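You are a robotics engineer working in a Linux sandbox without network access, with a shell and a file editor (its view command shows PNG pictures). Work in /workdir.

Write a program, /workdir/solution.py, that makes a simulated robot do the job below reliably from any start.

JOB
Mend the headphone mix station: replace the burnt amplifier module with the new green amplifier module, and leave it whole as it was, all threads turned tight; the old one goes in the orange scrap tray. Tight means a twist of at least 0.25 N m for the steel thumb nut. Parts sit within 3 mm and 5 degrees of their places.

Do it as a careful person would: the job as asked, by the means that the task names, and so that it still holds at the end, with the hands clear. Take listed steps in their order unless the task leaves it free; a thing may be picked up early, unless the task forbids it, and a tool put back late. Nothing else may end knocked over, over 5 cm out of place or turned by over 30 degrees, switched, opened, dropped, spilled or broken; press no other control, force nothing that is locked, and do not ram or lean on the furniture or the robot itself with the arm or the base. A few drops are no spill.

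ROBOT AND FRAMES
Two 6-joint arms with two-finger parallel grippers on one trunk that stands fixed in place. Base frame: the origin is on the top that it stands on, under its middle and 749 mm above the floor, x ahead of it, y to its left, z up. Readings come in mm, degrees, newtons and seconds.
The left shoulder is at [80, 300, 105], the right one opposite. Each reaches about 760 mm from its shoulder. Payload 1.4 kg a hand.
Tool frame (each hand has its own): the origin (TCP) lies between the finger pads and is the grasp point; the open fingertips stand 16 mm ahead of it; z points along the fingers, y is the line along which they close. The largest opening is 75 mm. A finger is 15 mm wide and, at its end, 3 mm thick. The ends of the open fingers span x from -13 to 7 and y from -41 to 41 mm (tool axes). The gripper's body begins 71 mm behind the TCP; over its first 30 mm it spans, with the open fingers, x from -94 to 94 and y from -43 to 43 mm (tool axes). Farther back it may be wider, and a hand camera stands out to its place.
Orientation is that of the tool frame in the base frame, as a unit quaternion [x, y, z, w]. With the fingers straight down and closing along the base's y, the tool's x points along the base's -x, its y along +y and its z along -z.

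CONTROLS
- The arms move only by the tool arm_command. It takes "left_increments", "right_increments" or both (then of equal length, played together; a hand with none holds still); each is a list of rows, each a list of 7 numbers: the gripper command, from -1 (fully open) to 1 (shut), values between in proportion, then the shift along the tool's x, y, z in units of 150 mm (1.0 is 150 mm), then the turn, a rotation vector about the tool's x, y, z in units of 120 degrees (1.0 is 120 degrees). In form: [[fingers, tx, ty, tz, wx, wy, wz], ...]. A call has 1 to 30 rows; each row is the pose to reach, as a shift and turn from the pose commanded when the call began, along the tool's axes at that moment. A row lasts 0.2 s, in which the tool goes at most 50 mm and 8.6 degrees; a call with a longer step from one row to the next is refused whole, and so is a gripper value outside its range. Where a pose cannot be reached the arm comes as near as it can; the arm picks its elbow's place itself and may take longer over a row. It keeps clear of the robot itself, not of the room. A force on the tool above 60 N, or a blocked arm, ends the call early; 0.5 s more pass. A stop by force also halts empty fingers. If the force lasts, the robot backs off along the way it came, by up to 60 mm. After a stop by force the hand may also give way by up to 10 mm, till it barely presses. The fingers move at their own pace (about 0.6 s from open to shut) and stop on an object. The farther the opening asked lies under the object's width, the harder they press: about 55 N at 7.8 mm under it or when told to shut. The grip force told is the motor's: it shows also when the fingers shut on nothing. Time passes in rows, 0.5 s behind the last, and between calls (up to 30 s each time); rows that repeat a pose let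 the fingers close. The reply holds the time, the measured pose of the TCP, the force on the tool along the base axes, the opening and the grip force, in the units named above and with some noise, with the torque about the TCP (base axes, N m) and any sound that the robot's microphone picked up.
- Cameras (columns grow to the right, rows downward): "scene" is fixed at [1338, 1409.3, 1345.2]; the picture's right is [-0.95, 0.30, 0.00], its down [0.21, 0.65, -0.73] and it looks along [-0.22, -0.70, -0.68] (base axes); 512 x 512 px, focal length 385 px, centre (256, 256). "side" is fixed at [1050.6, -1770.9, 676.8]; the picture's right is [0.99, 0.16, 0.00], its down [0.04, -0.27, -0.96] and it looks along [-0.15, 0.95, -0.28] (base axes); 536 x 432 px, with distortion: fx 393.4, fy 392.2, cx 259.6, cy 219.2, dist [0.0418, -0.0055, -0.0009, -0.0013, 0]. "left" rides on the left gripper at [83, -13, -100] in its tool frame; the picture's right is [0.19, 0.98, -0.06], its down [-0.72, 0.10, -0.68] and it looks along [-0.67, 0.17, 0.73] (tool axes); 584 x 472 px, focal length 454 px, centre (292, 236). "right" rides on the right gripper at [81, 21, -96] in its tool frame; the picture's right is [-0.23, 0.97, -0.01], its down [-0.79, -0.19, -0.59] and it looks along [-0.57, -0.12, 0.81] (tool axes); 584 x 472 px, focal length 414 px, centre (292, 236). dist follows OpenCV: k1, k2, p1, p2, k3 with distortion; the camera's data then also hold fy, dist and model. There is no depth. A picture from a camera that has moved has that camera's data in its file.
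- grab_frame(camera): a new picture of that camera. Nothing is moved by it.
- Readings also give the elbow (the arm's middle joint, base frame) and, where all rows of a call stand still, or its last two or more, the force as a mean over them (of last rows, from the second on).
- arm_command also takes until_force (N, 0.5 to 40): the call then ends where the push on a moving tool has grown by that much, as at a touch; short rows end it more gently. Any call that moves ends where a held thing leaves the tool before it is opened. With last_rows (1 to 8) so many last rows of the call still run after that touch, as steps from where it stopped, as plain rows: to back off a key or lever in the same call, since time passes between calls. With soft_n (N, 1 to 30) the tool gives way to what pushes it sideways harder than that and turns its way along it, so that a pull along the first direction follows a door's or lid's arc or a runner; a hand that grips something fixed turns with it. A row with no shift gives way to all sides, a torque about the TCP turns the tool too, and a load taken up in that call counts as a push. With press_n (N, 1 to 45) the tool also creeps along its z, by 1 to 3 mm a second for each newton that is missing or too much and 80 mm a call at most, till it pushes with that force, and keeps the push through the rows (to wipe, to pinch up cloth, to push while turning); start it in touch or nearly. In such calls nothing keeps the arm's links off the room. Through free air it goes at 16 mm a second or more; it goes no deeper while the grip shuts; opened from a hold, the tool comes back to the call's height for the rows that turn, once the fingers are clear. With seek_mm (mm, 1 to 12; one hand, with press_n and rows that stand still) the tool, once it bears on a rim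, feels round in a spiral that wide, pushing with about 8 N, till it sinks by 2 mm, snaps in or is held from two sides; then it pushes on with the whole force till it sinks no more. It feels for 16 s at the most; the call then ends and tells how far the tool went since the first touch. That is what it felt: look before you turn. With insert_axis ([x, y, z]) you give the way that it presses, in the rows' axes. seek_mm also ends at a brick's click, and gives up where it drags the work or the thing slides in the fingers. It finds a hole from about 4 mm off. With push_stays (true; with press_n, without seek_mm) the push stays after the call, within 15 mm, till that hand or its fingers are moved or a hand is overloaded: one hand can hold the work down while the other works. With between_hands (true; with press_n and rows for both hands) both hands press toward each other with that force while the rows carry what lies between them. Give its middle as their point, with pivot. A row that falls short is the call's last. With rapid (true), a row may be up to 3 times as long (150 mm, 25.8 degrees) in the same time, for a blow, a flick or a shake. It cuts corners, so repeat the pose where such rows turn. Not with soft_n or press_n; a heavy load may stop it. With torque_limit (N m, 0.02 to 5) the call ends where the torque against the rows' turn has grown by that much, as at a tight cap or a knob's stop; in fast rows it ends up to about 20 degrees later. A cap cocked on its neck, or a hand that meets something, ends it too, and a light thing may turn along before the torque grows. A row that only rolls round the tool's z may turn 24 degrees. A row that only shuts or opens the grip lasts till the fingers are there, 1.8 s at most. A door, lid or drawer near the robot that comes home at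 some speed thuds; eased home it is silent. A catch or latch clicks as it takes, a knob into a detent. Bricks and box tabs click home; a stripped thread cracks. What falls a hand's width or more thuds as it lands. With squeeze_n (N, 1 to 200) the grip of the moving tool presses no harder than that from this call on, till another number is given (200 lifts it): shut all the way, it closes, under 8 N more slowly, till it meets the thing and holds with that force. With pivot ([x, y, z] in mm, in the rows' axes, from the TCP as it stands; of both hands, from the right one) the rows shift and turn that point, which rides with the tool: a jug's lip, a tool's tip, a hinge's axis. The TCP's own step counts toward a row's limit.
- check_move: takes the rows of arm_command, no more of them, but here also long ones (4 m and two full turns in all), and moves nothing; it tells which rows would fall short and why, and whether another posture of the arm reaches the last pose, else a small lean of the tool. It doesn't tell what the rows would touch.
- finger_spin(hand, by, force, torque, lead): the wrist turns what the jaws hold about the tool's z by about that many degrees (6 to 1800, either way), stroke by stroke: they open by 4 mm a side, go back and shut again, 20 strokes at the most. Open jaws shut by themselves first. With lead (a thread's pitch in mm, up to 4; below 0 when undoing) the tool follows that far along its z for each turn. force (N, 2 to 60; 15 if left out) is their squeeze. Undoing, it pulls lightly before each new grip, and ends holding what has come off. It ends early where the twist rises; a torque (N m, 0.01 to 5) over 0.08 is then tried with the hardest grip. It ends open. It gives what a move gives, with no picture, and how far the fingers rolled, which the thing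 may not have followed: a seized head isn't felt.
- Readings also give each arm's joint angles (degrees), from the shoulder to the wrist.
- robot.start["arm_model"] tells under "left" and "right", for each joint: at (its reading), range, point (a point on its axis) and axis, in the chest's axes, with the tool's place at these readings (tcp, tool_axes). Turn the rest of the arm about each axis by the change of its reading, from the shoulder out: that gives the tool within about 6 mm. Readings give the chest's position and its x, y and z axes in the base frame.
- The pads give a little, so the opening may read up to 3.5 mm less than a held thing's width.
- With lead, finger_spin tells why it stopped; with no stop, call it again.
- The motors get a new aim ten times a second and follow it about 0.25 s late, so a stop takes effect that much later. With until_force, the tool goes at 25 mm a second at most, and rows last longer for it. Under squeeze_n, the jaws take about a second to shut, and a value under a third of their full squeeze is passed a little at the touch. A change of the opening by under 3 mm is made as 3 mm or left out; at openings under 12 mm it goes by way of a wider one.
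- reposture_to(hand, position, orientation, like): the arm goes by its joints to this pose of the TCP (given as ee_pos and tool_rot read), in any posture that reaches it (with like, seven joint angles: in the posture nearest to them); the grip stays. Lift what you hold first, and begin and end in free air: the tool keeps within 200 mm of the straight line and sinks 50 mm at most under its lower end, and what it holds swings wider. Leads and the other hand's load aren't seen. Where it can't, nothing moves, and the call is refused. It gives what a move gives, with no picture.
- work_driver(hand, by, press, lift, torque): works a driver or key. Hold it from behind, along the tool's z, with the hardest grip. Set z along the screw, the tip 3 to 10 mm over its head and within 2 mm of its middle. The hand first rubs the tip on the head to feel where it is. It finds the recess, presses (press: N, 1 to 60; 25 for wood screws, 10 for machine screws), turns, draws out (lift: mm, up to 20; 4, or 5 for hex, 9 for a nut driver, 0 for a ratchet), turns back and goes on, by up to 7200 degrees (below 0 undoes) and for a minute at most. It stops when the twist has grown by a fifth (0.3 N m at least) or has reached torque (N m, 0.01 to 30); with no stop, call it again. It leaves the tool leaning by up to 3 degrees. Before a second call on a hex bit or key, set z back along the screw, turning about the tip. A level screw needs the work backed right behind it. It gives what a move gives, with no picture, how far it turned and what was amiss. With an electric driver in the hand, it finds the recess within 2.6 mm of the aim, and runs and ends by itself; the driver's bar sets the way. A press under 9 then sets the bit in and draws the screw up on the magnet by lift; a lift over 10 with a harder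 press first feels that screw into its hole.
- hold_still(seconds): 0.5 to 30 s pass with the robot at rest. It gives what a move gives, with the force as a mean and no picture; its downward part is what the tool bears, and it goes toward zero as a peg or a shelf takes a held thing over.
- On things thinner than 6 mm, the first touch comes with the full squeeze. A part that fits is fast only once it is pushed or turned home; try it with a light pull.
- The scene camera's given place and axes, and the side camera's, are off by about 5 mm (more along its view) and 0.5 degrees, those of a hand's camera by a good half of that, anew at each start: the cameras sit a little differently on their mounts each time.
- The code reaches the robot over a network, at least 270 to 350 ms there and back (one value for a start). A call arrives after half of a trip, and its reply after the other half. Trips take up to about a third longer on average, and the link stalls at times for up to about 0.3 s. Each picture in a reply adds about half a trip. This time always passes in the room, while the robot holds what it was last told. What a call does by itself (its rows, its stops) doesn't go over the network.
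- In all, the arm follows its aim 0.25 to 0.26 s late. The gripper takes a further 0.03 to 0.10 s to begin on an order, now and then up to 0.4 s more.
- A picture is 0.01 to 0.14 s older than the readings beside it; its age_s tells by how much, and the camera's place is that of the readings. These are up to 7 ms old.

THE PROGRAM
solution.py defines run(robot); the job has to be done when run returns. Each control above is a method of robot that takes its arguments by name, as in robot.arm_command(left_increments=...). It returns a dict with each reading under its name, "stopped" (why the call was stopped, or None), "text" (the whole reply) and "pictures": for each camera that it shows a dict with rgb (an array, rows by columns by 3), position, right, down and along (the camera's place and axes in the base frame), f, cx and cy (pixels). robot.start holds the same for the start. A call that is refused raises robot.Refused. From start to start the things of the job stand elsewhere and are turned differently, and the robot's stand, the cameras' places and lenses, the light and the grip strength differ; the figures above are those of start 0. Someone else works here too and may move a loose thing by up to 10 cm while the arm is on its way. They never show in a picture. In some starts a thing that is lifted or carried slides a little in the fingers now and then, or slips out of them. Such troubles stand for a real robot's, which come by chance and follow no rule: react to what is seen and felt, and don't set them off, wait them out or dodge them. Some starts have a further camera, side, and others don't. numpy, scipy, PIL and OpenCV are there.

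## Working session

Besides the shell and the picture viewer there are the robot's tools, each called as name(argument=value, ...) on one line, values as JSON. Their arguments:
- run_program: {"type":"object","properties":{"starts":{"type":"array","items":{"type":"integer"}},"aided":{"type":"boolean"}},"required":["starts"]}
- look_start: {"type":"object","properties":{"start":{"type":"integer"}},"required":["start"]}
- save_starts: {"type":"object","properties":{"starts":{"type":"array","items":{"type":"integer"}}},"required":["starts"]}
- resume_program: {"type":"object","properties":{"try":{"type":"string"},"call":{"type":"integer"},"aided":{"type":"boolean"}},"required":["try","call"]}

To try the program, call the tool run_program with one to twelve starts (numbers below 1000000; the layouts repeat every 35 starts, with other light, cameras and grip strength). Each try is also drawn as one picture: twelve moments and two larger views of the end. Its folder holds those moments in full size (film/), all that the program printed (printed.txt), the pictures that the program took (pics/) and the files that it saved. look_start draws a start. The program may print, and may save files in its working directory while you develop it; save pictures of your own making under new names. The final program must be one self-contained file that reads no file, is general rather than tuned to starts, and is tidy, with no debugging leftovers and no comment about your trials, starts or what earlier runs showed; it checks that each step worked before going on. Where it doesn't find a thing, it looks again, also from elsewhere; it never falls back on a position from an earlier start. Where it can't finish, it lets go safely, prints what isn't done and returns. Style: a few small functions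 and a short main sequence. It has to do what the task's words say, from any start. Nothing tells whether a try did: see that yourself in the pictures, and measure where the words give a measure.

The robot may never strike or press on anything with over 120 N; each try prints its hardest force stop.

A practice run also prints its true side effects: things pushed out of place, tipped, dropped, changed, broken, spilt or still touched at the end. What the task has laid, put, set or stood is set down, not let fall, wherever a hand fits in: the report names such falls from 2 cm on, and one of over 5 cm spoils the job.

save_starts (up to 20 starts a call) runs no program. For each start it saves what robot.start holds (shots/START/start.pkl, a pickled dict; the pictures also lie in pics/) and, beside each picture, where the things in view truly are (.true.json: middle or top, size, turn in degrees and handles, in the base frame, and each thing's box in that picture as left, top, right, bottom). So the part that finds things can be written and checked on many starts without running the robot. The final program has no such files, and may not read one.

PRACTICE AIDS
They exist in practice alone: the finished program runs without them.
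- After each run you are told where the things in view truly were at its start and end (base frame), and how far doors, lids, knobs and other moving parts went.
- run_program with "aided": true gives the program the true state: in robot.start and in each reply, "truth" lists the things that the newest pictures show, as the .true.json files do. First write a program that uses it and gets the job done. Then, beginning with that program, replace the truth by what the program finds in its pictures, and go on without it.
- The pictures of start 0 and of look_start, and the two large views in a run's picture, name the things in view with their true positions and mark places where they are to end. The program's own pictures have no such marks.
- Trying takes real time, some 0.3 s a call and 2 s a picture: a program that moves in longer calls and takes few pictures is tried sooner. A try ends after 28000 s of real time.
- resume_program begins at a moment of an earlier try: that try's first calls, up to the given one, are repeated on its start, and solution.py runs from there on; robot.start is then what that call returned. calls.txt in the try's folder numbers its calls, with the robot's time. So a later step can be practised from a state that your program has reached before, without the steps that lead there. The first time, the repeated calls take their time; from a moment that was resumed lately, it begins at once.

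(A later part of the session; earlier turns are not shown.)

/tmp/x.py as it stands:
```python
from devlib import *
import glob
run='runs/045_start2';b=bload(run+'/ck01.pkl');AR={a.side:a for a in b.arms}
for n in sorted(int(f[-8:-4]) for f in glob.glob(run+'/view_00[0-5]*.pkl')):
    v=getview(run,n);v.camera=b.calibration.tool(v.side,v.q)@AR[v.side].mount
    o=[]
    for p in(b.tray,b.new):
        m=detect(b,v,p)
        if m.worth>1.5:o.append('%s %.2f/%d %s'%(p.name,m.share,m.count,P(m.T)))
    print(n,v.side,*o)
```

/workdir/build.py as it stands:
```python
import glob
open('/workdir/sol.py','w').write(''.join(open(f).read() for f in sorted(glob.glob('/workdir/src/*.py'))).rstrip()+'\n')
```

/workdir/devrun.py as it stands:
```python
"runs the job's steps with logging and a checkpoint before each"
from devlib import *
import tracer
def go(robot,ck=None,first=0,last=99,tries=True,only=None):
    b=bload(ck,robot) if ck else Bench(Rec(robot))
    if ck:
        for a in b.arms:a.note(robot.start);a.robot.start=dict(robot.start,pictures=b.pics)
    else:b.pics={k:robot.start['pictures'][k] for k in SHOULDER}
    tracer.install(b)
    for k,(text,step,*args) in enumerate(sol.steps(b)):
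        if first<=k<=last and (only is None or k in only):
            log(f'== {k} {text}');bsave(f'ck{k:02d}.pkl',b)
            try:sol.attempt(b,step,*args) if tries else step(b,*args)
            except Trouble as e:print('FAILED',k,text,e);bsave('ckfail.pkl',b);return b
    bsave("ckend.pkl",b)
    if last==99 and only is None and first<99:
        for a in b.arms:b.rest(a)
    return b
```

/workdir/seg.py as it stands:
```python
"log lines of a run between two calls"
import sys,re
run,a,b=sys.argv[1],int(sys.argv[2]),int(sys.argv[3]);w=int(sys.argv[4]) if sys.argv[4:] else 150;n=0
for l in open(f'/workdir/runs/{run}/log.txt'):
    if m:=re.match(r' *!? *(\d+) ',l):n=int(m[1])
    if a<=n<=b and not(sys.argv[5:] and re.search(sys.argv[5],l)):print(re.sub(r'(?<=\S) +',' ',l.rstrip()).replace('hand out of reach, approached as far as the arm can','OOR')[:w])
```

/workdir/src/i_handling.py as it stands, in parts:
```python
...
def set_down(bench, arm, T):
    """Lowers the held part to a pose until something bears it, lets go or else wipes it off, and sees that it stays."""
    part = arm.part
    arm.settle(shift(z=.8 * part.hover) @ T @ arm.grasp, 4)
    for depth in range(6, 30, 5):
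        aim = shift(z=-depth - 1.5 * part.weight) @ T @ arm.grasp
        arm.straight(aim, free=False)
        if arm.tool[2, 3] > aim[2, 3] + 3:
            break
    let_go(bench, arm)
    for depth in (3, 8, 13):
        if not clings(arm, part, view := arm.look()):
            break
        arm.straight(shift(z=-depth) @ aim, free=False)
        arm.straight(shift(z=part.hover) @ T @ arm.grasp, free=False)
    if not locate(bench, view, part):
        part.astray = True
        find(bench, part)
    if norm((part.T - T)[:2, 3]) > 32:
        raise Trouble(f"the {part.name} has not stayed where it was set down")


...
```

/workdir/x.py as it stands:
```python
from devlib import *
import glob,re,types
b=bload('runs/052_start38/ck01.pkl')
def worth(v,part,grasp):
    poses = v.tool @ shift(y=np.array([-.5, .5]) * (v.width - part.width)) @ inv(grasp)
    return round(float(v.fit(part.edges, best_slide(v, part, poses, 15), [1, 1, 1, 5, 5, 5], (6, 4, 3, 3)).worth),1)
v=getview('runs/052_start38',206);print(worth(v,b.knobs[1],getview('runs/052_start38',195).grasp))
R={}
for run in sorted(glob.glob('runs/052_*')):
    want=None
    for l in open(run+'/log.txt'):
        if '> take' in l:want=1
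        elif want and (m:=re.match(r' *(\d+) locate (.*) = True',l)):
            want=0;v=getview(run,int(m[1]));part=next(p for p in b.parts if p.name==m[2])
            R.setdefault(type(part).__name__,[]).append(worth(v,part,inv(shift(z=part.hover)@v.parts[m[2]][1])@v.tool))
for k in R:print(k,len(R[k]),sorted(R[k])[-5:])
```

```bash
cd /workdir && sed -i 's/(part.T - T)\[:2, 3\]) > 32/(part.T - T)[:2, 3]) > 39/' src/i_handling.py && python build.py && sed -i 's/locate (.\*) = True/locate +(.*?) += True/' x.py && OMP_NUM_THREADS=1 python x.py; python seg.py 052_start38 1123 1250 150 'track|detect|sight|trim|> (pick_up|fetch)' | cut -c1-140 | head -50
```

```text
3.0
    1123 locate yellow knob = True (336.8 -141.7 48.7 y118.2 t99.7)
    1123 x take: the yellow knob is not where it was
   1123 x pick_up: the yellow knob is not where it was
  1123 x fetch: the yellow knob is not where it was
 1123 x push_home: the yellow knob is not where it was
1123 t2044 > recover
 1129 t2052 > find_station
1132 t2056 > push_home yellow knob
   1132 t2056 > find yellow knob
    1138 confirm yellow knob (336.8 -141.7 48.7 y118.2 t99.7) = True cpu6
    1138 plan_spot right yellow knob (2.8 10.6 12.0 y-105.0 t90.0) = (110.5 -101.4 7.0 y144.0 t90.0) 131.00
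   1138 plan_pick yellow knob = right (2.8 10.6 12.0 y-105.0 t90.0)
   1138 t2067 > take right yellow knob (2.8 10.6 12.0 y-105.0 t90.0)
    1142 locate yellow knob = True (336.1 -141.3 49.8 y88.8 t97.8)
    1147 locate yellow knob = True (336.5 -140.0 48.2 y92.8 t98.0)
    1154 check_hand right = M0.92/45 (334.3 -141.0 47.7 y92.2 t98.7) [ 3.44 12.2 10.67 -80.2 -61.31 -80.36] w19.8
   1157 check_hand right = M0.91/43 (334.3 -141.2 83.1 y92.0 t98.8) [ 3.44 12.2 10.67 -80.2 -61.31 -80.36] w19.9
  1157 pick_up yellow knob = right cpu9
  1157 t2097 > park right
   1157 plan_spot right yellow knob (3.4 12.2 10.7 y-105.2 t90.1) = (365.8 -550.4 7.0 y-43.3 t90.0) 131.00
   1158 anchor right = False [ 0.09 0.09 0.05 -0.41 -0.02 0.06]
   1161 check_hand right = M0.94/44 (365.5 -549.4 44.0 y-43.1 t90.0) [ 3.44 12.2 10.67 -80.2 -61.31 -80.36] w19.9
   1161 t2106 > set_down right (365.8 -550.4 7.0 y-43.3 t90.0)
    1163 t2108 > let_go right
    1167 plan_spot right yellow knob (2.0 7.5 22.8 y75.0 t135.0) = (365.8 -550.4 7.0 y-43.3 t90.0) 131.00
   1167 plan_pick yellow knob = right (2.0 7.5 22.8 y75.0 t135.0)
   1167 t2113 > take right yellow knob (2.0 7.5 22.8 y75.0 t135.0)
    1173 locate yellow knob = True (369.7 -553.7 6.3 y-59.1 t93.5)
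    1178 locate yellow knob = True (368.0 -553.0 6.8 y-59.9 t91.1)
    1184 check_hand right = M0.86/48 (367.7 -552.4 6.4 y-60.4 t91.5) [ 2.31 8.18 23.31 -29.43 38.71 70.87] w19.9
   1187 check_hand right = M0.91/51 (367.3 -551.2 41.6 y-60.8 t91.3) [ 2.31 8.18 23.31 -29.43 38.71 70.87] w19.9
  1187 pick_up yellow knob = right
  1187 t2142 > park right
   1187 plan_spot right yellow knob (2.3 8.2 23.3 y74.5 t134.6) = (377.0 -569.7 7.0 y-36.0 t90.0) 131.00
   1190 check_hand right = M0.93/52 (374.0 -570.8 39.5 y-36.9 t88.7) [ 2.31 8.18 23.31 -29.43 38.71 70.87] w19.9
   1190 t2146 > set_down right (377.0 -569.7 7.0 y-36.0 t90.0)
    1192 t2149 > let_go right
    1196 plan_spot right yellow knob (2.0 7.5 22.8 y75.0 t135.0) = (377.0 -569.7 7.0 y-35.6 t90.0) 131.00
   1196 plan_pick yellow knob = right (2.0 7.5 22.8 y75.0 t135.0)
   1196 t2154 > take right yellow knob (2.0 7.5 22.8 y75.0 t135.0)
    1199 locate yellow knob = True (377.2 -569.5 7.4 y-57.2 t91.9)
    1204 locate yellow knob = True (376.3 -570.4 7.6 y-58.0 t91.7)
    1209 check_hand right = M0.90/53 (375.8 -570.3 6.6 y-57.7 t91.7) [ 2.33 9.42 21.73 -29.23 37.18 70.88] w19.9
   1212 check_hand right = M0.91/52 (375.4 -570.1 42.5 y-57.8 t91.5) [ 2.34 9.42 21.73 -29.23 37.18 70.88] w19.9
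  1212 pick_up yellow knob = right
  1212 t2173 > park right
   1212 plan_spot right yellow knob (2.3 9.4 21.7 y76.4 t135.9) = (135.1 -443.9 -5.8 y-56.5 t0.0) 291.68
   1215 check_hand right = M0.85/50 (134.4 -446.0 34.2 y-56.7 t0.6) [ 2.29 9.55 21.48 -29.74 37. 71.42] w19.9
   1215 t2179 > set_down right (135.1 -443.9 -5.8 y-56.5 t0.0)
    1218 t2183 > let_go rightTraceback (most recent call last):
  File "/workdir/x.py", line 15, in <module>
    R.setdefault(type(part).__name__,[]).append(worth(v,part,inv(shift(z=part.hover)@v.parts[m[2]][1])@v.tool))
                                                ~~~~~^^^^^^^^^^^^^^^^^^^^^^^^^^^^^^^^^^^^^^^^^^^^^^^^^^^^^^^^^
  File "/workdir/x.py", line 5, in worth
    poses = v.tool @ shift(y=np.array([-.5, .5]) * (v.width - part.width)) @ inv(grasp)
                                                              ^^^^^^^^^^
AttributeError: 'Tray' object has no attribute 'width'
```

```bash
cd /workdir && ls && wc -l src/*.py sol.py solution.py && cat solution.py && ls runs | tail -15 && df -h . | tail -1
```

```text
__pycache__
build.py
cal.py
cal2.py
cal3.py
desync.py
dev.py
dev_solution.py
devlib.py
devrun.py
ed.py
err.py
exp_nut.py
exp_on.py
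fake.py
far.py
fing.py
fitcase.py
fitmod.py
fitsmall.py
fp.py
gd.py
geo.py
getsights.py
gp.pkl
gp2.py
gp3.py
gpcal.py
guard.py
guardfit.py
jl.py
kf.py
lab.py
lag.py
lm.py
lv.py
m.py
mont.py
old
own.py
pics
pl.py
plan_test.py
prep.pkl
rt.py
runs
seg.py
shots
sights.pkl
sm.py
sol.py
solution.py
src
stairs.pkl
start0
stiff.py
t1.py
t10.py
t2.py
t3.py
t4.py
t5.py
t6.py
t7.py
t8.py
t9.py
tab.py
tab2.py
td.py
tracer.py
v
vis.py
wk.pkl
wk.py
wk2.pkl
wk2.py
x.py
x2.py
zoom.py
   135 src/a_geometry.py
   264 src/b_vision.py
   214 src/c_parts.py
    70 src/d_calibration.py
   317 src/e_arm.py
   177 src/f_bench.py
   269 src/g_seeing.py
   149 src/h_planning.py
   412 src/i_handling.py
    74 src/j_job.py
  2081 sol.py
     3 solution.py
  4165 total
import sys;sys.path.insert(0,'/workdir')
from devrun import *
def run(robot):go(robot)
050_start131
050_start154
050_start43
050_start79
051_start106
051_start57
051_start64
051_start68
051_start70
052_start37
052_start38
052_start39
052_start40
052_start41
052_start42
/dev/vda        252G  7.1G   75G   9% /
```

```bash
cd /workdir && cat src/i_handling.py src/j_job.py
```

```text
# ------------------------------------------------------------------ picking up and setting down


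def watch(bench, arm, part, needed=True):
    """Looks at a part that the hand is coming to, which must still be near where it was."""
    before, view = bench.where(part), arm.look()
    if arm.part not in (None, part):
        check_hand(arm, view)
    seen = sight(bench, arm, view) if part.seated else locate(bench, view, part)
    if needed and not seen or norm(log6(inv(before) @ bench.where(part))) > 30:
        part.astray = not part.seated
        raise Trouble(f"the {part.name} is not where it was")


def closing(arm, part, last):
    """Openings through which the fingers close gently on a part."""
    return [w for w in part.width + np.array([4, .5, -3, -6.5]) if last + 3 <= w <= arm.opening - 3] + [last]


def take(bench, arm, part, grasp):
    """Brings the fingers around a part, correcting by sight on the way, and closes them."""
    arm.grip(part.opening)
    bench.go(arm, above(bench.where(part) @ grasp, part.hover))
    watch(bench, arm, part)
    arm.straight(above(bench.where(part) @ grasp, .7 * part.hover))
    arm.settle(above(bench.where(part) @ grasp, .7 * part.hover), 2.5)
    arm.straight(above(bench.where(part) @ grasp, 0 if part.seated else 4))
    watch(bench, arm, part, needed=not part.seated)
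    arm.settle(bench.where(part) @ grasp, 1.2)
    arm.grip(*closing(arm, part, 0))
    if not -3.5 < arm.width - part.width < (1.5 if part.seated else 4.5):
        if arm.width < 12 or not part.seated:
            bench.lose(part)
        arm.grip(part.opening)
        raise Trouble(f"the fingers missed the {part.name}")
    arm.part, arm.grasp = part, inv(bench.where(part)) @ arm.tool
    check_hand(arm, arm.look(), fresh=True)


def let_go(bench, arm):
    part = arm.part
    arm.relax()
    part.T, part.astray, arm.part = bench.where(part), False, None
    arm.grip(part.width + 3, part.opening)
    arm.rise(part.hover)


def clings(arm, part, view):
    """Whether a part that was let go still hangs on one of the open fingers."""
    poses = arm.tool @ shift(y=np.array([-.5, .5]) * (arm.width - part.width)) @ inv(arm.grasp)
    return view.fit(part.edges, best_slide(view, part, poses, 15), [1, 1, 1, 5, 5, 5], (6, 4, 3, 3)).worth > 1.3


def set_down(bench, arm, T):
    """Lowers the held part to a pose until something bears it, lets go or else wipes it off, and sees that it stays."""
    part = arm.part
    arm.settle(shift(z=.8 * part.hover) @ T @ arm.grasp, 4)
    for depth in range(6, 30, 5):
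        aim = shift(z=-depth - 1.5 * part.weight) @ T @ arm.grasp
        arm.straight(aim, free=False)
        if arm.tool[2, 3] > aim[2, 3] + 3:
            break
    let_go(bench, arm)
    for depth in (3, 8, 13):
        if not clings(arm, part, view := arm.look()):
            break
        arm.straight(shift(z=-depth) @ aim, free=False)
        arm.straight(shift(z=part.hover) @ T @ arm.grasp, free=False)
    if not locate(bench, view, part):
        part.astray = True
        find(bench, part)
    if norm((part.T - T)[:2, 3]) > 39:
        raise Trouble(f"the {part.name} has not stayed where it was set down")


def park(bench, arm):
    """Sets the held part down on a spot that is seen to be bare."""
    part = arm.part
    while (T := plan_spot(bench, arm, part, arm.grasp)[0]) is not None:
        bench.go(arm, shift(z=part.hover) @ T @ arm.grasp)
        check_hand(arm, view := arm.look())
        colours, seen = view.chart(bench.table)
        taken = seen & bench.footprint(part, T) & (norm((colours[..., 1:] - arm.table_hue) * (1, .6)) > .2)
        if taken.sum() < 12:
            return set_down(bench, arm, T)
        bench.bare &= ~taken
    raise Trouble(f"there is no room for the {part.name}")


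def pick_up(bench, part):
    """The arm that holds a loose part, after picking it up if need be."""
    if not bench.hand_with(part):
        if part.astray:
            find(bench, part)
        arm, grasp = plan_pick(bench, part)
        take(bench, arm, part, grasp)
        arm.rise(part.hover, free=False)
        check_hand(arm, arm.look())
    return bench.hand_with(part)


def fetch(bench, part):
    """The arm that holds a loose part so that it can bring it to its goal; it may be set down on the way."""
    for _ in range(4):
        arm = pick_up(bench, part)
        if fitness(bench, arm, part, arm.grasp[None], 3).any():
            return arm
        park(bench, arm)
    raise Trouble(f"no hand can bring the {part.name} to its place")


# ------------------------------------------------------------------ taking apart


@contextlib.contextmanager
def pressing(bench, arm, hold, newtons=HOLD):
    """Keeps the shut fingers pressed on a spot of the station."""
    arm.grip(0)
    bench.travel(arm, arm.joints(shift(z=32) @ bench.station @ hold))
    sight(bench, arm, arm.look())
    arm.settle(shift(z=28) @ bench.station @ hold, 2)
    arm.straight(shift(z=-5) @ bench.station @ hold, free=False)
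    touch = arm.q
    if norm((arm.tool - bench.station @ hold)[:3, 3]) > 7 or (reply := arm.push(newtons, touch, FINGERTIPS))["stopped"]:
        raise Trouble("the station cannot be held down")
    yield reply
    arm.push(0, touch, FINGERTIPS)
    arm.rise(32)


def pull_off(bench, part):
    """Pulls a knob or module off, harder and harder, while the other hand holds the station down."""
    arm, grasp, hold, _ = plan_hold(bench, part)
    take(bench, arm, part, grasp)
    with pressing(bench, arm.other, hold):
        seated, start = arm.q, arm.tool
        for newtons in range(7, PULL + 1, 3):
            reply = arm.push(-newtons, seated, recoil_upright=True)
            if not arm.holds or "pop" in reply["text"] or arm.tool[2, 3] - start[2, 3] > 8 + .6 * newtons:
                break
        else:
            raise Trouble(f"the {part.name} does not come off")
        part.seated, part.clicked = not arm.holds, False
        arm.straight(shift(z=part.hover) @ start, free=False)
    check_hand(arm, view := arm.look())
    sight(bench, arm, view)


def lift_plate(bench, plate):
    arm, grasp, _ = plan_lift(bench)
    take(bench, arm, plate, grasp)
    seated, start = arm.q, arm.tool
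    for newtons in (5, 9):
        arm.push(-newtons, seated, recoil_upright=True)
    plate.seated = False
    arm.straight(shift(z=plate.hover) @ start, 8, free=False)
    if arm.tool[2, 3] < start[2, 3] + plate.entry + 4:
        plate.seated = True
        raise Trouble("the faceplate does not come off")
    check_hand(arm, arm.look())


def stroke(bench, arm, nut, start, end, pace, openings, sink=0, **options):
    """Moves the fingers through the openings, then turns about the nut's axis, by pace degrees a row."""
    steps = np.r_[0, .5, np.ones(int(abs(end - start) / pace)), .5]
    yaws = start + (end - start) * np.cumsum(steps) / steps.sum()
    gripping = openings[-1] < nut.width
    rises = (yaws - start) / 360 * gripping
    aims = list(arm.aims(arm.joints(bench.where(nut) @ level(0, 0, rises - sink, yaws - yaw_of(arm.grasp @ DOWN)) @ arm.grasp)))
    still = arm.command if gripping else arm.q + arm.lag[:, 0]
    nut.rise = np.clip(nut.rise + rises[-1], 0, nut.entry)
    reply = arm.send([still] * len(openings) + aims, openings + openings[-1:] * len(aims), rapid=True, **options)
    if gripping and not arm.holds:
        bench.lose(nut)
        raise Trouble(f"the {nut.name} has left the fingers")
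    return reply


def swing_back(bench, arm, nut, start, end):
    """Opens the fingers, turns them back and centres them on the nut again."""
    arm.grasp = nut.grasp(end, pitch_of(arm.grasp @ DOWN))
    stroke(bench, arm, nut, start, end, 23, [arm.opening, nut.opening - 3])
    watch(bench, arm, nut, needed=False)
    arm.settle(bench.where(nut) @ arm.grasp, 1.5)


def comes_off(arm):
    """Tries a light pull on what the hand holds."""
    posture, height = arm.q, arm.tool[2, 3]
    arm.push(-4, posture, recoil_upright=True)
    if arm.tool[2, 3] > height + 2.5:
        arm.push(-7, posture, recoil_upright=True)
    if arm.tool[2, 3] > height + 6:
        return True
    arm.push(0, posture)


def loosen(bench, nut):
    """Breaks a nut loose while the other hand keeps the station from turning along."""
    arm, grasp, hold, span = plan_hold(bench, nut)
    take(bench, arm, nut, grasp)
    with pressing(bench, arm.other, hold):
        stroke(bench, arm, nut, low := yaw_of(grasp @ DOWN), low + span, 4, [0])
    let_go(bench, arm)


def unscrew(bench, nut):
    if nut.rise < .1:
        loosen(bench, nut)
    arm, pitch, low, high, entries = plan_turning(bench, nut, bench.arms, nut.pitches[:3])
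    take(bench, arm, nut, nut.grasp(yaw := entries[0], pitch))
    for _ in range(3600 // (high - low)):
        if nut.rise > 2 and comes_off(arm):
            nut.seated = False
            arm.grip(0)
            arm.rise(nut.hover - 8)
            return check_hand(arm, arm.look(), fresh=True)
        if yaw == high:
            swing_back(bench, arm, nut, high, yaw := low)
        stroke(bench, arm, nut, yaw, yaw := high, 14, closing(arm, nut, 19))
    raise Trouble(f"the {nut.name} does not come off")


def take_off(bench, part, detach):
    if part.seated:
        detach(bench, part)
    park(bench, pick_up(bench, part))


def scrap(bench, module):
    """Pulls the burnt module and stands it in the middle of the tray."""
    if bench.tray.astray:
        find(bench, bench.tray)
    if module.seated:
        pull_off(bench, module)
    arm = fetch(bench, module)
    for first in (True, False):
        T = max(goals(bench, module), key=lambda T: bench.ease(arm, module, T, arm.grasp, 3) - arm.miss(T @ arm.grasp) / 20)
        bench.go(arm, shift(z=module.hover) @ T @ arm.grasp)
        watch(bench, arm, bench.tray, needed=first and bench.caution < 2)
    set_down(bench, arm, T)


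# ------------------------------------------------------------------ putting together


def seat_in_view(bench, arm):
    """Where the seat of the held part lies, by the camera on the same hand."""
    check_hand(arm, view := arm.look())
    if not sight(bench, arm, view):
        raise Trouble("the station is not where it was")
    return bench.station @ arm.part.home


def plan_watching(bench, arm):
    """Where the arm waits with the faceplate, at best as it is, and from where the other arm sees the case meanwhile."""
    points, options = apply(bench.station, grid(range(-110, 111, 55), (-65, 0, 65), (0, 25)).T), []
    over = arm.joints(bench.station @ shift(z=[30, 50, 70]) @ arm.grasp)
    aside = over[1:] + 2 * REST[arm.side] * np.eye(6)[0]
    for waiting, liking in zip([arm.q, *aside], (1 / (1 + bench.caution), .5, .4)):
        merit, _, watching, _ = viewpoint(bench, arm.other, points, np.ones(len(points)), 260, np.linspace(waiting, over[0], 4))
        options.append((merit * liking * (bench.gap(arm, waiting) > 15), waiting, watching))
    return max(options, key=lambda option: option[0])[1:]


def post_watcher(bench, arm):
    """Puts the other camera where it sees the case, which the held faceplate will hide; gives what to use for seat_in_view."""
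    watcher, (waiting, watching) = arm.other, plan_watching(bench, arm)
    if waiting is not arm.q:
        bench.travel(arm, waiting)
    bench.travel(watcher, watching)
    watcher.relax()
    if not sight(bench, watcher, watcher.look()):
        raise Trouble("the station is not where it was")
    camera = watcher.tool @ watcher.mount

    def seat_from_aside(bench, arm):
        check_hand(arm, arm.look())
        view, held = watcher.look(), bench.where(arm.part)
        view.camera = camera
        match = view.fit(arm.part.edges, view.slide(arm.part.edges, held, 21)[1], [3, 3, .4, 1, 1, 1], prior=held)
        return held @ inv(match.T) @ bench.station if match.count > 60 else bench.station
    return seat_from_aside


def touch_down(bench, arm, misses, seat_seen=seat_in_view):
    """Lowers the held part onto its seat by sight, after misses a little to one side; gives the seat aimed at."""
    part = arm.part
    aside = part.play * np.sqrt(max(misses - 1, 0)) * np.array([np.cos(2.4 * misses), np.sin(2.4 * misses)])
    for k in range(16):
        seat = seat_seen(bench, arm) @ shift(*aside)
        if norm(apply(arm.grasp, PAD) - part.pinch) > 7.5:
            raise Trouble(f"the {part.name} has slid in the fingers")
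        touch = seat @ shift(z=part.entry)
        over = bench.calibration.tool(arm.side, arm.joints(touch @ arm.grasp) - arm.dip(6))
        if arm.miss(over) > 1.8:
            arm.straight(over, 8)
            arm.settle(over, 1.3)
        elif not arm.trim(touch, .15 + .15 * part.play + .02 * k):
            break
    arm.follow([arm.q + arm.dip((bench.where(part) - touch)[2, 3] + 5)], 3, free=False)
    return seat


def learn_from_miss(bench, arm):
    """A part that rests on the rim of its seat shows how far from the camera it truly is."""
    seat, held = seat_in_view(bench, arm), bench.where(arm.part)
    ray = apply(held, arm.part.pinch) - (arm.tool @ arm.mount)[:3, 3]
    error = arm.part.entry - (held - seat)[2, 3]
    if abs(error) < 2.5 and arm.part is bench.new:
        arm.grasp = inv(shift(*ray * error / ray[2]) @ held) @ arm.tool


def enter(bench, arm, pushes, seat_seen=seat_in_view):
    """Lowers the held part onto its seat and pushes, until it goes in; a part that is in but has not snapped is pushed again."""
    part = arm.part
    bench.travel(arm, arm.joints(bench.station @ part.home @ shift(z=part.hover) @ arm.grasp))
    for misses in range(8):
        seat = touch_down(bench, arm, misses, seat_seen)
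        home = arm.joints(shift(z=(seat - bench.where(part))[2, 3]) @ arm.tool)
        for newtons in pushes:
            part.clicked = "snap" in arm.push(newtons, home)["text"] + arm.push(0, home)["text"]
            height = (bench.where(part) - seat)[2, 3] if arm.holds else part.entry
            if part.clicked or height > max(4.5, .4 * part.entry):
                break
        if part.clicked or height < max(3.5, .3 * part.entry):
            part.seated, part.rise = True, 0
            return
        if seat_seen is seat_in_view:
            learn_from_miss(bench, arm)
        arm.straight(seat @ shift(z=part.entry + 14) @ arm.grasp, free=False)
    raise Trouble(f"the {part.name} does not go in")


def push_home(bench, part):
    """Mounts a knob or module; if it does not snap in from the grip, the fingertips press on its top."""
    if not part.seated:
        arm = fetch(bench, part)
        bench.rest(arm.other)
        enter(bench, arm, (22, 34))
        let_go(bench, arm)
    upright = part.grasp(np.array(part.yaws), 0)
    arm = min(bench.arms, key=lambda arm: (not fitness(bench, arm, part, upright, 3).any(), arm.miss(bench.where(part) @ upright[0])))
    if not part.clicked:
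        bench.rest(arm.other)
        on_top = part.home @ shift(z=part.rise + part.corners[:, 2].max() + TIP - upright[0, 2, 3])
        with pressing(bench, arm, on_top @ upright[fitness(bench, arm, part, upright, 3).argmax()], 46):
            part.rise = 0
    if not sits_right(bench, arm, part, 2 + part.clicked, 3.5):
        pull_off(bench, part)
        raise Trouble(f"the {part.name} does not sit right")


def lay_plate(bench, plate):
    arm = fetch(bench, plate)
    enter(bench, arm, [1], post_watcher(bench, arm))
    let_go(bench, arm)
    plate.seated = False
    if not locate(bench, arm.look(), plate) or norm((plate.T - bench.station)[:3, 3]) > 10 or tilt_of(plate.T) > 1.5:
        park(bench, pick_up(bench, plate))
        raise Trouble("the faceplate does not sit right")
    plate.seated = True


def start_thread(bench, nut):
    """Sets a nut on its stud and turns it until the thread holds; gives the arm and the ends of its stroke."""
    arm = fetch(bench, nut)
    *_, low, high, entries = plan_turning(bench, nut, [arm], [pitch_of(arm.grasp @ DOWN)])
    for misses in range(6):
        arm.grasp = turn(2, (start := max(entries[-3:])) - yaw_of(arm.grasp @ DOWN)) @ arm.grasp
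        bench.go(arm, bench.station @ nut.home @ shift(z=nut.hover) @ arm.grasp)
        touch_down(bench, arm, misses)
        nut.seated, nut.rise = True, nut.entry
        stroke(bench, arm, nut, start, low, 10, [0], sink=5)
        if not comes_off(arm):
            return arm, low, high
        nut.seated = False
    raise Trouble(f"the {nut.name} does not catch the thread")


def tighten(bench, nut):
    """Turns a nut until it resists with a twist of TIGHT, while the other hand keeps the station from turning along."""
    arm, grasp, hold, span = plan_hold(bench, nut)
    low, high = yaw_of(grasp @ DOWN) + np.array([0, span])
    take(bench, arm, nut, turn(2, span) @ grasp)
    with pressing(bench, arm.other, hold):
        for _ in range(40):
            if "torque" in str(stroke(bench, arm, nut, high, low, 3, closing(arm, nut, 0), torque_limit=TIGHT)["stopped"]):
                break
            swing_back(bench, arm, nut, low, high)
        else:
            raise Trouble(f"the {nut.name} does not get tight")
    let_go(bench, arm)
    nut.rise = 0
    if not sits_right(bench, arm, nut, 1.8):
        unscrew(bench, nut)
        raise Trouble(f"the {nut.name} jams")


def screw_on(bench, nut):
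    """Runs a nut down in long strokes until just short of its seat, and turns it tight."""
    if not nut.seated:
        arm, low, high = start_thread(bench, nut)
        while nut.rise > .2:
            swing_back(bench, arm, nut, low, high)
            end = max(low, high - 360 * (nut.rise - .08))
            if stroke(bench, arm, nut, high, end, 14, closing(arm, nut, 20), torque_limit=.2)["stopped"]:
                break
        let_go(bench, arm)
    tighten(bench, nut)


# ------------------------------------------------------------------ the job


def recover(bench):
    """Takes all force out of the arms, gets the hands clear and empty, and sees where the station stands."""
    for arm in sorted(bench.arms, key=lambda arm: arm.part is None):
        with contextlib.suppress(Trouble):
            arm.relax()
            if arm.part and arm.part.seated:
                let_go(bench, arm)
            elif arm.part and not arm.holds:
                bench.lose(arm.part)
            if not arm.part and arm.width > 3:
                arm.grip(max(arm.opening, 45))
            if bench.gap(arm, arm.q) < 12:
                arm.rise(25)
    for arm in bench.arms:
        with contextlib.suppress(Trouble):
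            if arm.part:
                park(bench, arm)
        if arm.part and not arm.holds:
            bench.lose(arm.part)
    with contextlib.suppress(Trouble):
        if bench.explored:
            find_station(bench)


def attempt(bench, step, *arguments):
    """Does a step, and again from where things stand if it fails."""
    bench.caution = 0
    for tries_left in range(6, -1, -1):
        try:
            return step(bench, *arguments)
        except Trouble as trouble:
            recover(bench)
            bench.caution += 4 if isinstance(trouble, OutOfReach) else 1
            if not tries_left:
                raise


def prepare(bench):
    survey(bench)
    bench.reserved = room_in(~bench.footprint(bench.plate, plan_lift(bench)[2])) < 20


def steps(bench):
    yield "find the station, the tray and the new module", prepare
    for knob in bench.knobs:
        yield f"take off the {knob.name}", take_off, knob, pull_off
    for nut in bench.nuts:
        yield f"take off the {nut.name}", take_off, nut, unscrew
    yield "take off the faceplate", take_off, bench.plate, lift_plate
    yield "put the burnt module in the scrap tray", scrap, bench.old
    yield "plug in the new module", push_home, bench.new
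    yield "put the faceplate back", lay_plate, bench.plate
    for nut in bench.nuts:
        yield f"screw the {nut.name} tight", screw_on, nut
    for knob in bench.knobs:
        yield f"put the {knob.name} back", push_home, knob


def run(robot):
    bench = Bench(robot)
    to_do = list(steps(bench))
    try:
        while to_do:
            attempt(bench, *to_do[0][1:])
            to_do.pop(0)
        print("The station is mended.")
    except Trouble as trouble:
        print(f"Stopped: {trouble}. Not done: {'; '.join(step[0] for step in to_do)}.")
    for arm in bench.arms * 2:
        with contextlib.suppress(Trouble):
            bench.rest(arm)
```

```bash
cd /workdir && cat x.py; cat devrun.py; cat sm.py
```

```text
from devlib import *
import glob,re,types
b=bload('runs/052_start38/ck01.pkl')
def worth(v,part,grasp):
    poses = v.tool @ shift(y=np.array([-.5, .5]) * (v.width - part.width)) @ inv(grasp)
    return round(float(v.fit(part.edges, best_slide(v, part, poses, 15), [1, 1, 1, 5, 5, 5], (6, 4, 3, 3)).worth),1)
v=getview('runs/052_start38',206);print(worth(v,b.knobs[1],getview('runs/052_start38',195).grasp))
R={}
for run in sorted(glob.glob('runs/052_*')):
    want=None
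    for l in open(run+'/log.txt'):
        if '> take' in l:want=1
        elif want and (m:=re.match(r' *(\d+) locate +(.*?) += True',l)):
            want=0;v=getview(run,int(m[1]));part=next(p for p in b.parts if p.name==m[2])
            R.setdefault(type(part).__name__,[]).append(worth(v,part,inv(shift(z=part.hover)@v.parts[m[2]][1])@v.tool))
for k in R:print(k,len(R[k]),sorted(R[k])[-5:])
"runs the job's steps with logging and a checkpoint before each"
from devlib import *
import tracer
def go(robot,ck=None,first=0,last=99,tries=True,only=None):
    b=bload(ck,robot) if ck else Bench(Rec(robot))
    if ck:
        for a in b.arms:a.note(robot.start);a.robot.start=dict(robot.start,pictures=b.pics)
    else:b.pics={k:robot.start['pictures'][k] for k in SHOULDER}
    tracer.install(b)
    for k,(text,step,*args) in enumerate(sol.steps(b)):
        if first<=k<=last and (only is None or k in only):
            log(f'== {k} {text}');bsave(f'ck{k:02d}.pkl',b)
            try:sol.attempt(b,step,*args) if tries else step(b,*args)
            except Trouble as e:print('FAILED',k,text,e);bsave('ckfail.pkl',b);return b
    bsave("ckend.pkl",b)
    if last==99 and only is None and first<99:
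        for a in b.arms:b.rest(a)
    return b
"summary of runs' logs: step times, troubles, sounds"
import sys,re,glob
for d in sorted(glob.glob(f'/workdir/runs/{sys.argv[1]}*')):
    print('###',d.split('/')[-1],open(d+'/printed.txt').read().strip()[-300:]);L=open(d+'/log.txt').read().split('\n');t=0;row=None;rows=[]
    for l in L:
        if l.startswith('=='):row=[l.split()[1],t,0,[]];rows.append(row)
        elif m:=re.match(r' *(\d+) t(\d+) >',l):
            t=int(m[2])
            if not row[3]:row[1]=t;row[3].append('@'+m[1])
        elif m:=re.match(r' *(\d+) x \w+: (.*)',l):
            if not any(m[2][:70] in e and m[1] in e for e in row[3]):row[3].append(f'X{m[1]} {m[2][:70]};')
        elif m:=re.match(r' *! (\d+) (.*)',l):
            if not re.fullmatch(r"\['heard: (pop|snap)'\]",m[2]):row[3].append(f'!{m[1]} '+('T' if 'torque grew' in m[2] else re.sub(r'hand out of reach.*?\(','',m[2])[2:75]+';'))
        elif ' touch_down ' in l:row[2]+=1
        elif m:=re.search(r'(seat_error).*= (\S+ \S+|)',l):row[3].append(m[1][0]+re.sub(' +',' ',m[2].strip()))
    print(' | '.join(f'{r[0]}: {n[1]-r[1]}s'+(f' td{r[2]}' if r[2] else '')+' '+' '.join(r[3][:9]+['...']*(len(r[3])>9)) for r,n in zip(rows,rows[1:]+[[0,t]])))
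```

```bash
cd /workdir && sed -i 's/            want=0;v=getview(run,int(m\[1\]));part=next(p for p in b.parts if p.name==m\[2\])/            want=0;v=getview(run,int(m[1]));part=next(p for p in b.parts if p.name==m[2])\n            if type(part).__name__=="Tray":continue/' x.py && OMP_NUM_THREADS=1 timeout 500 python x.py
```

```text
3.0
Module 13 [-0.7, -0.7, -0.6, -0.4, 1.0]
Plate 7 [-2.0, -2.0, -1.8, -1.8, -1.7]
Nut 12 [-1.0, -0.8, -0.7, -0.7, -0.7]
Knob 34 [-0.8, -0.8, -0.8, -0.8, -0.8]
```

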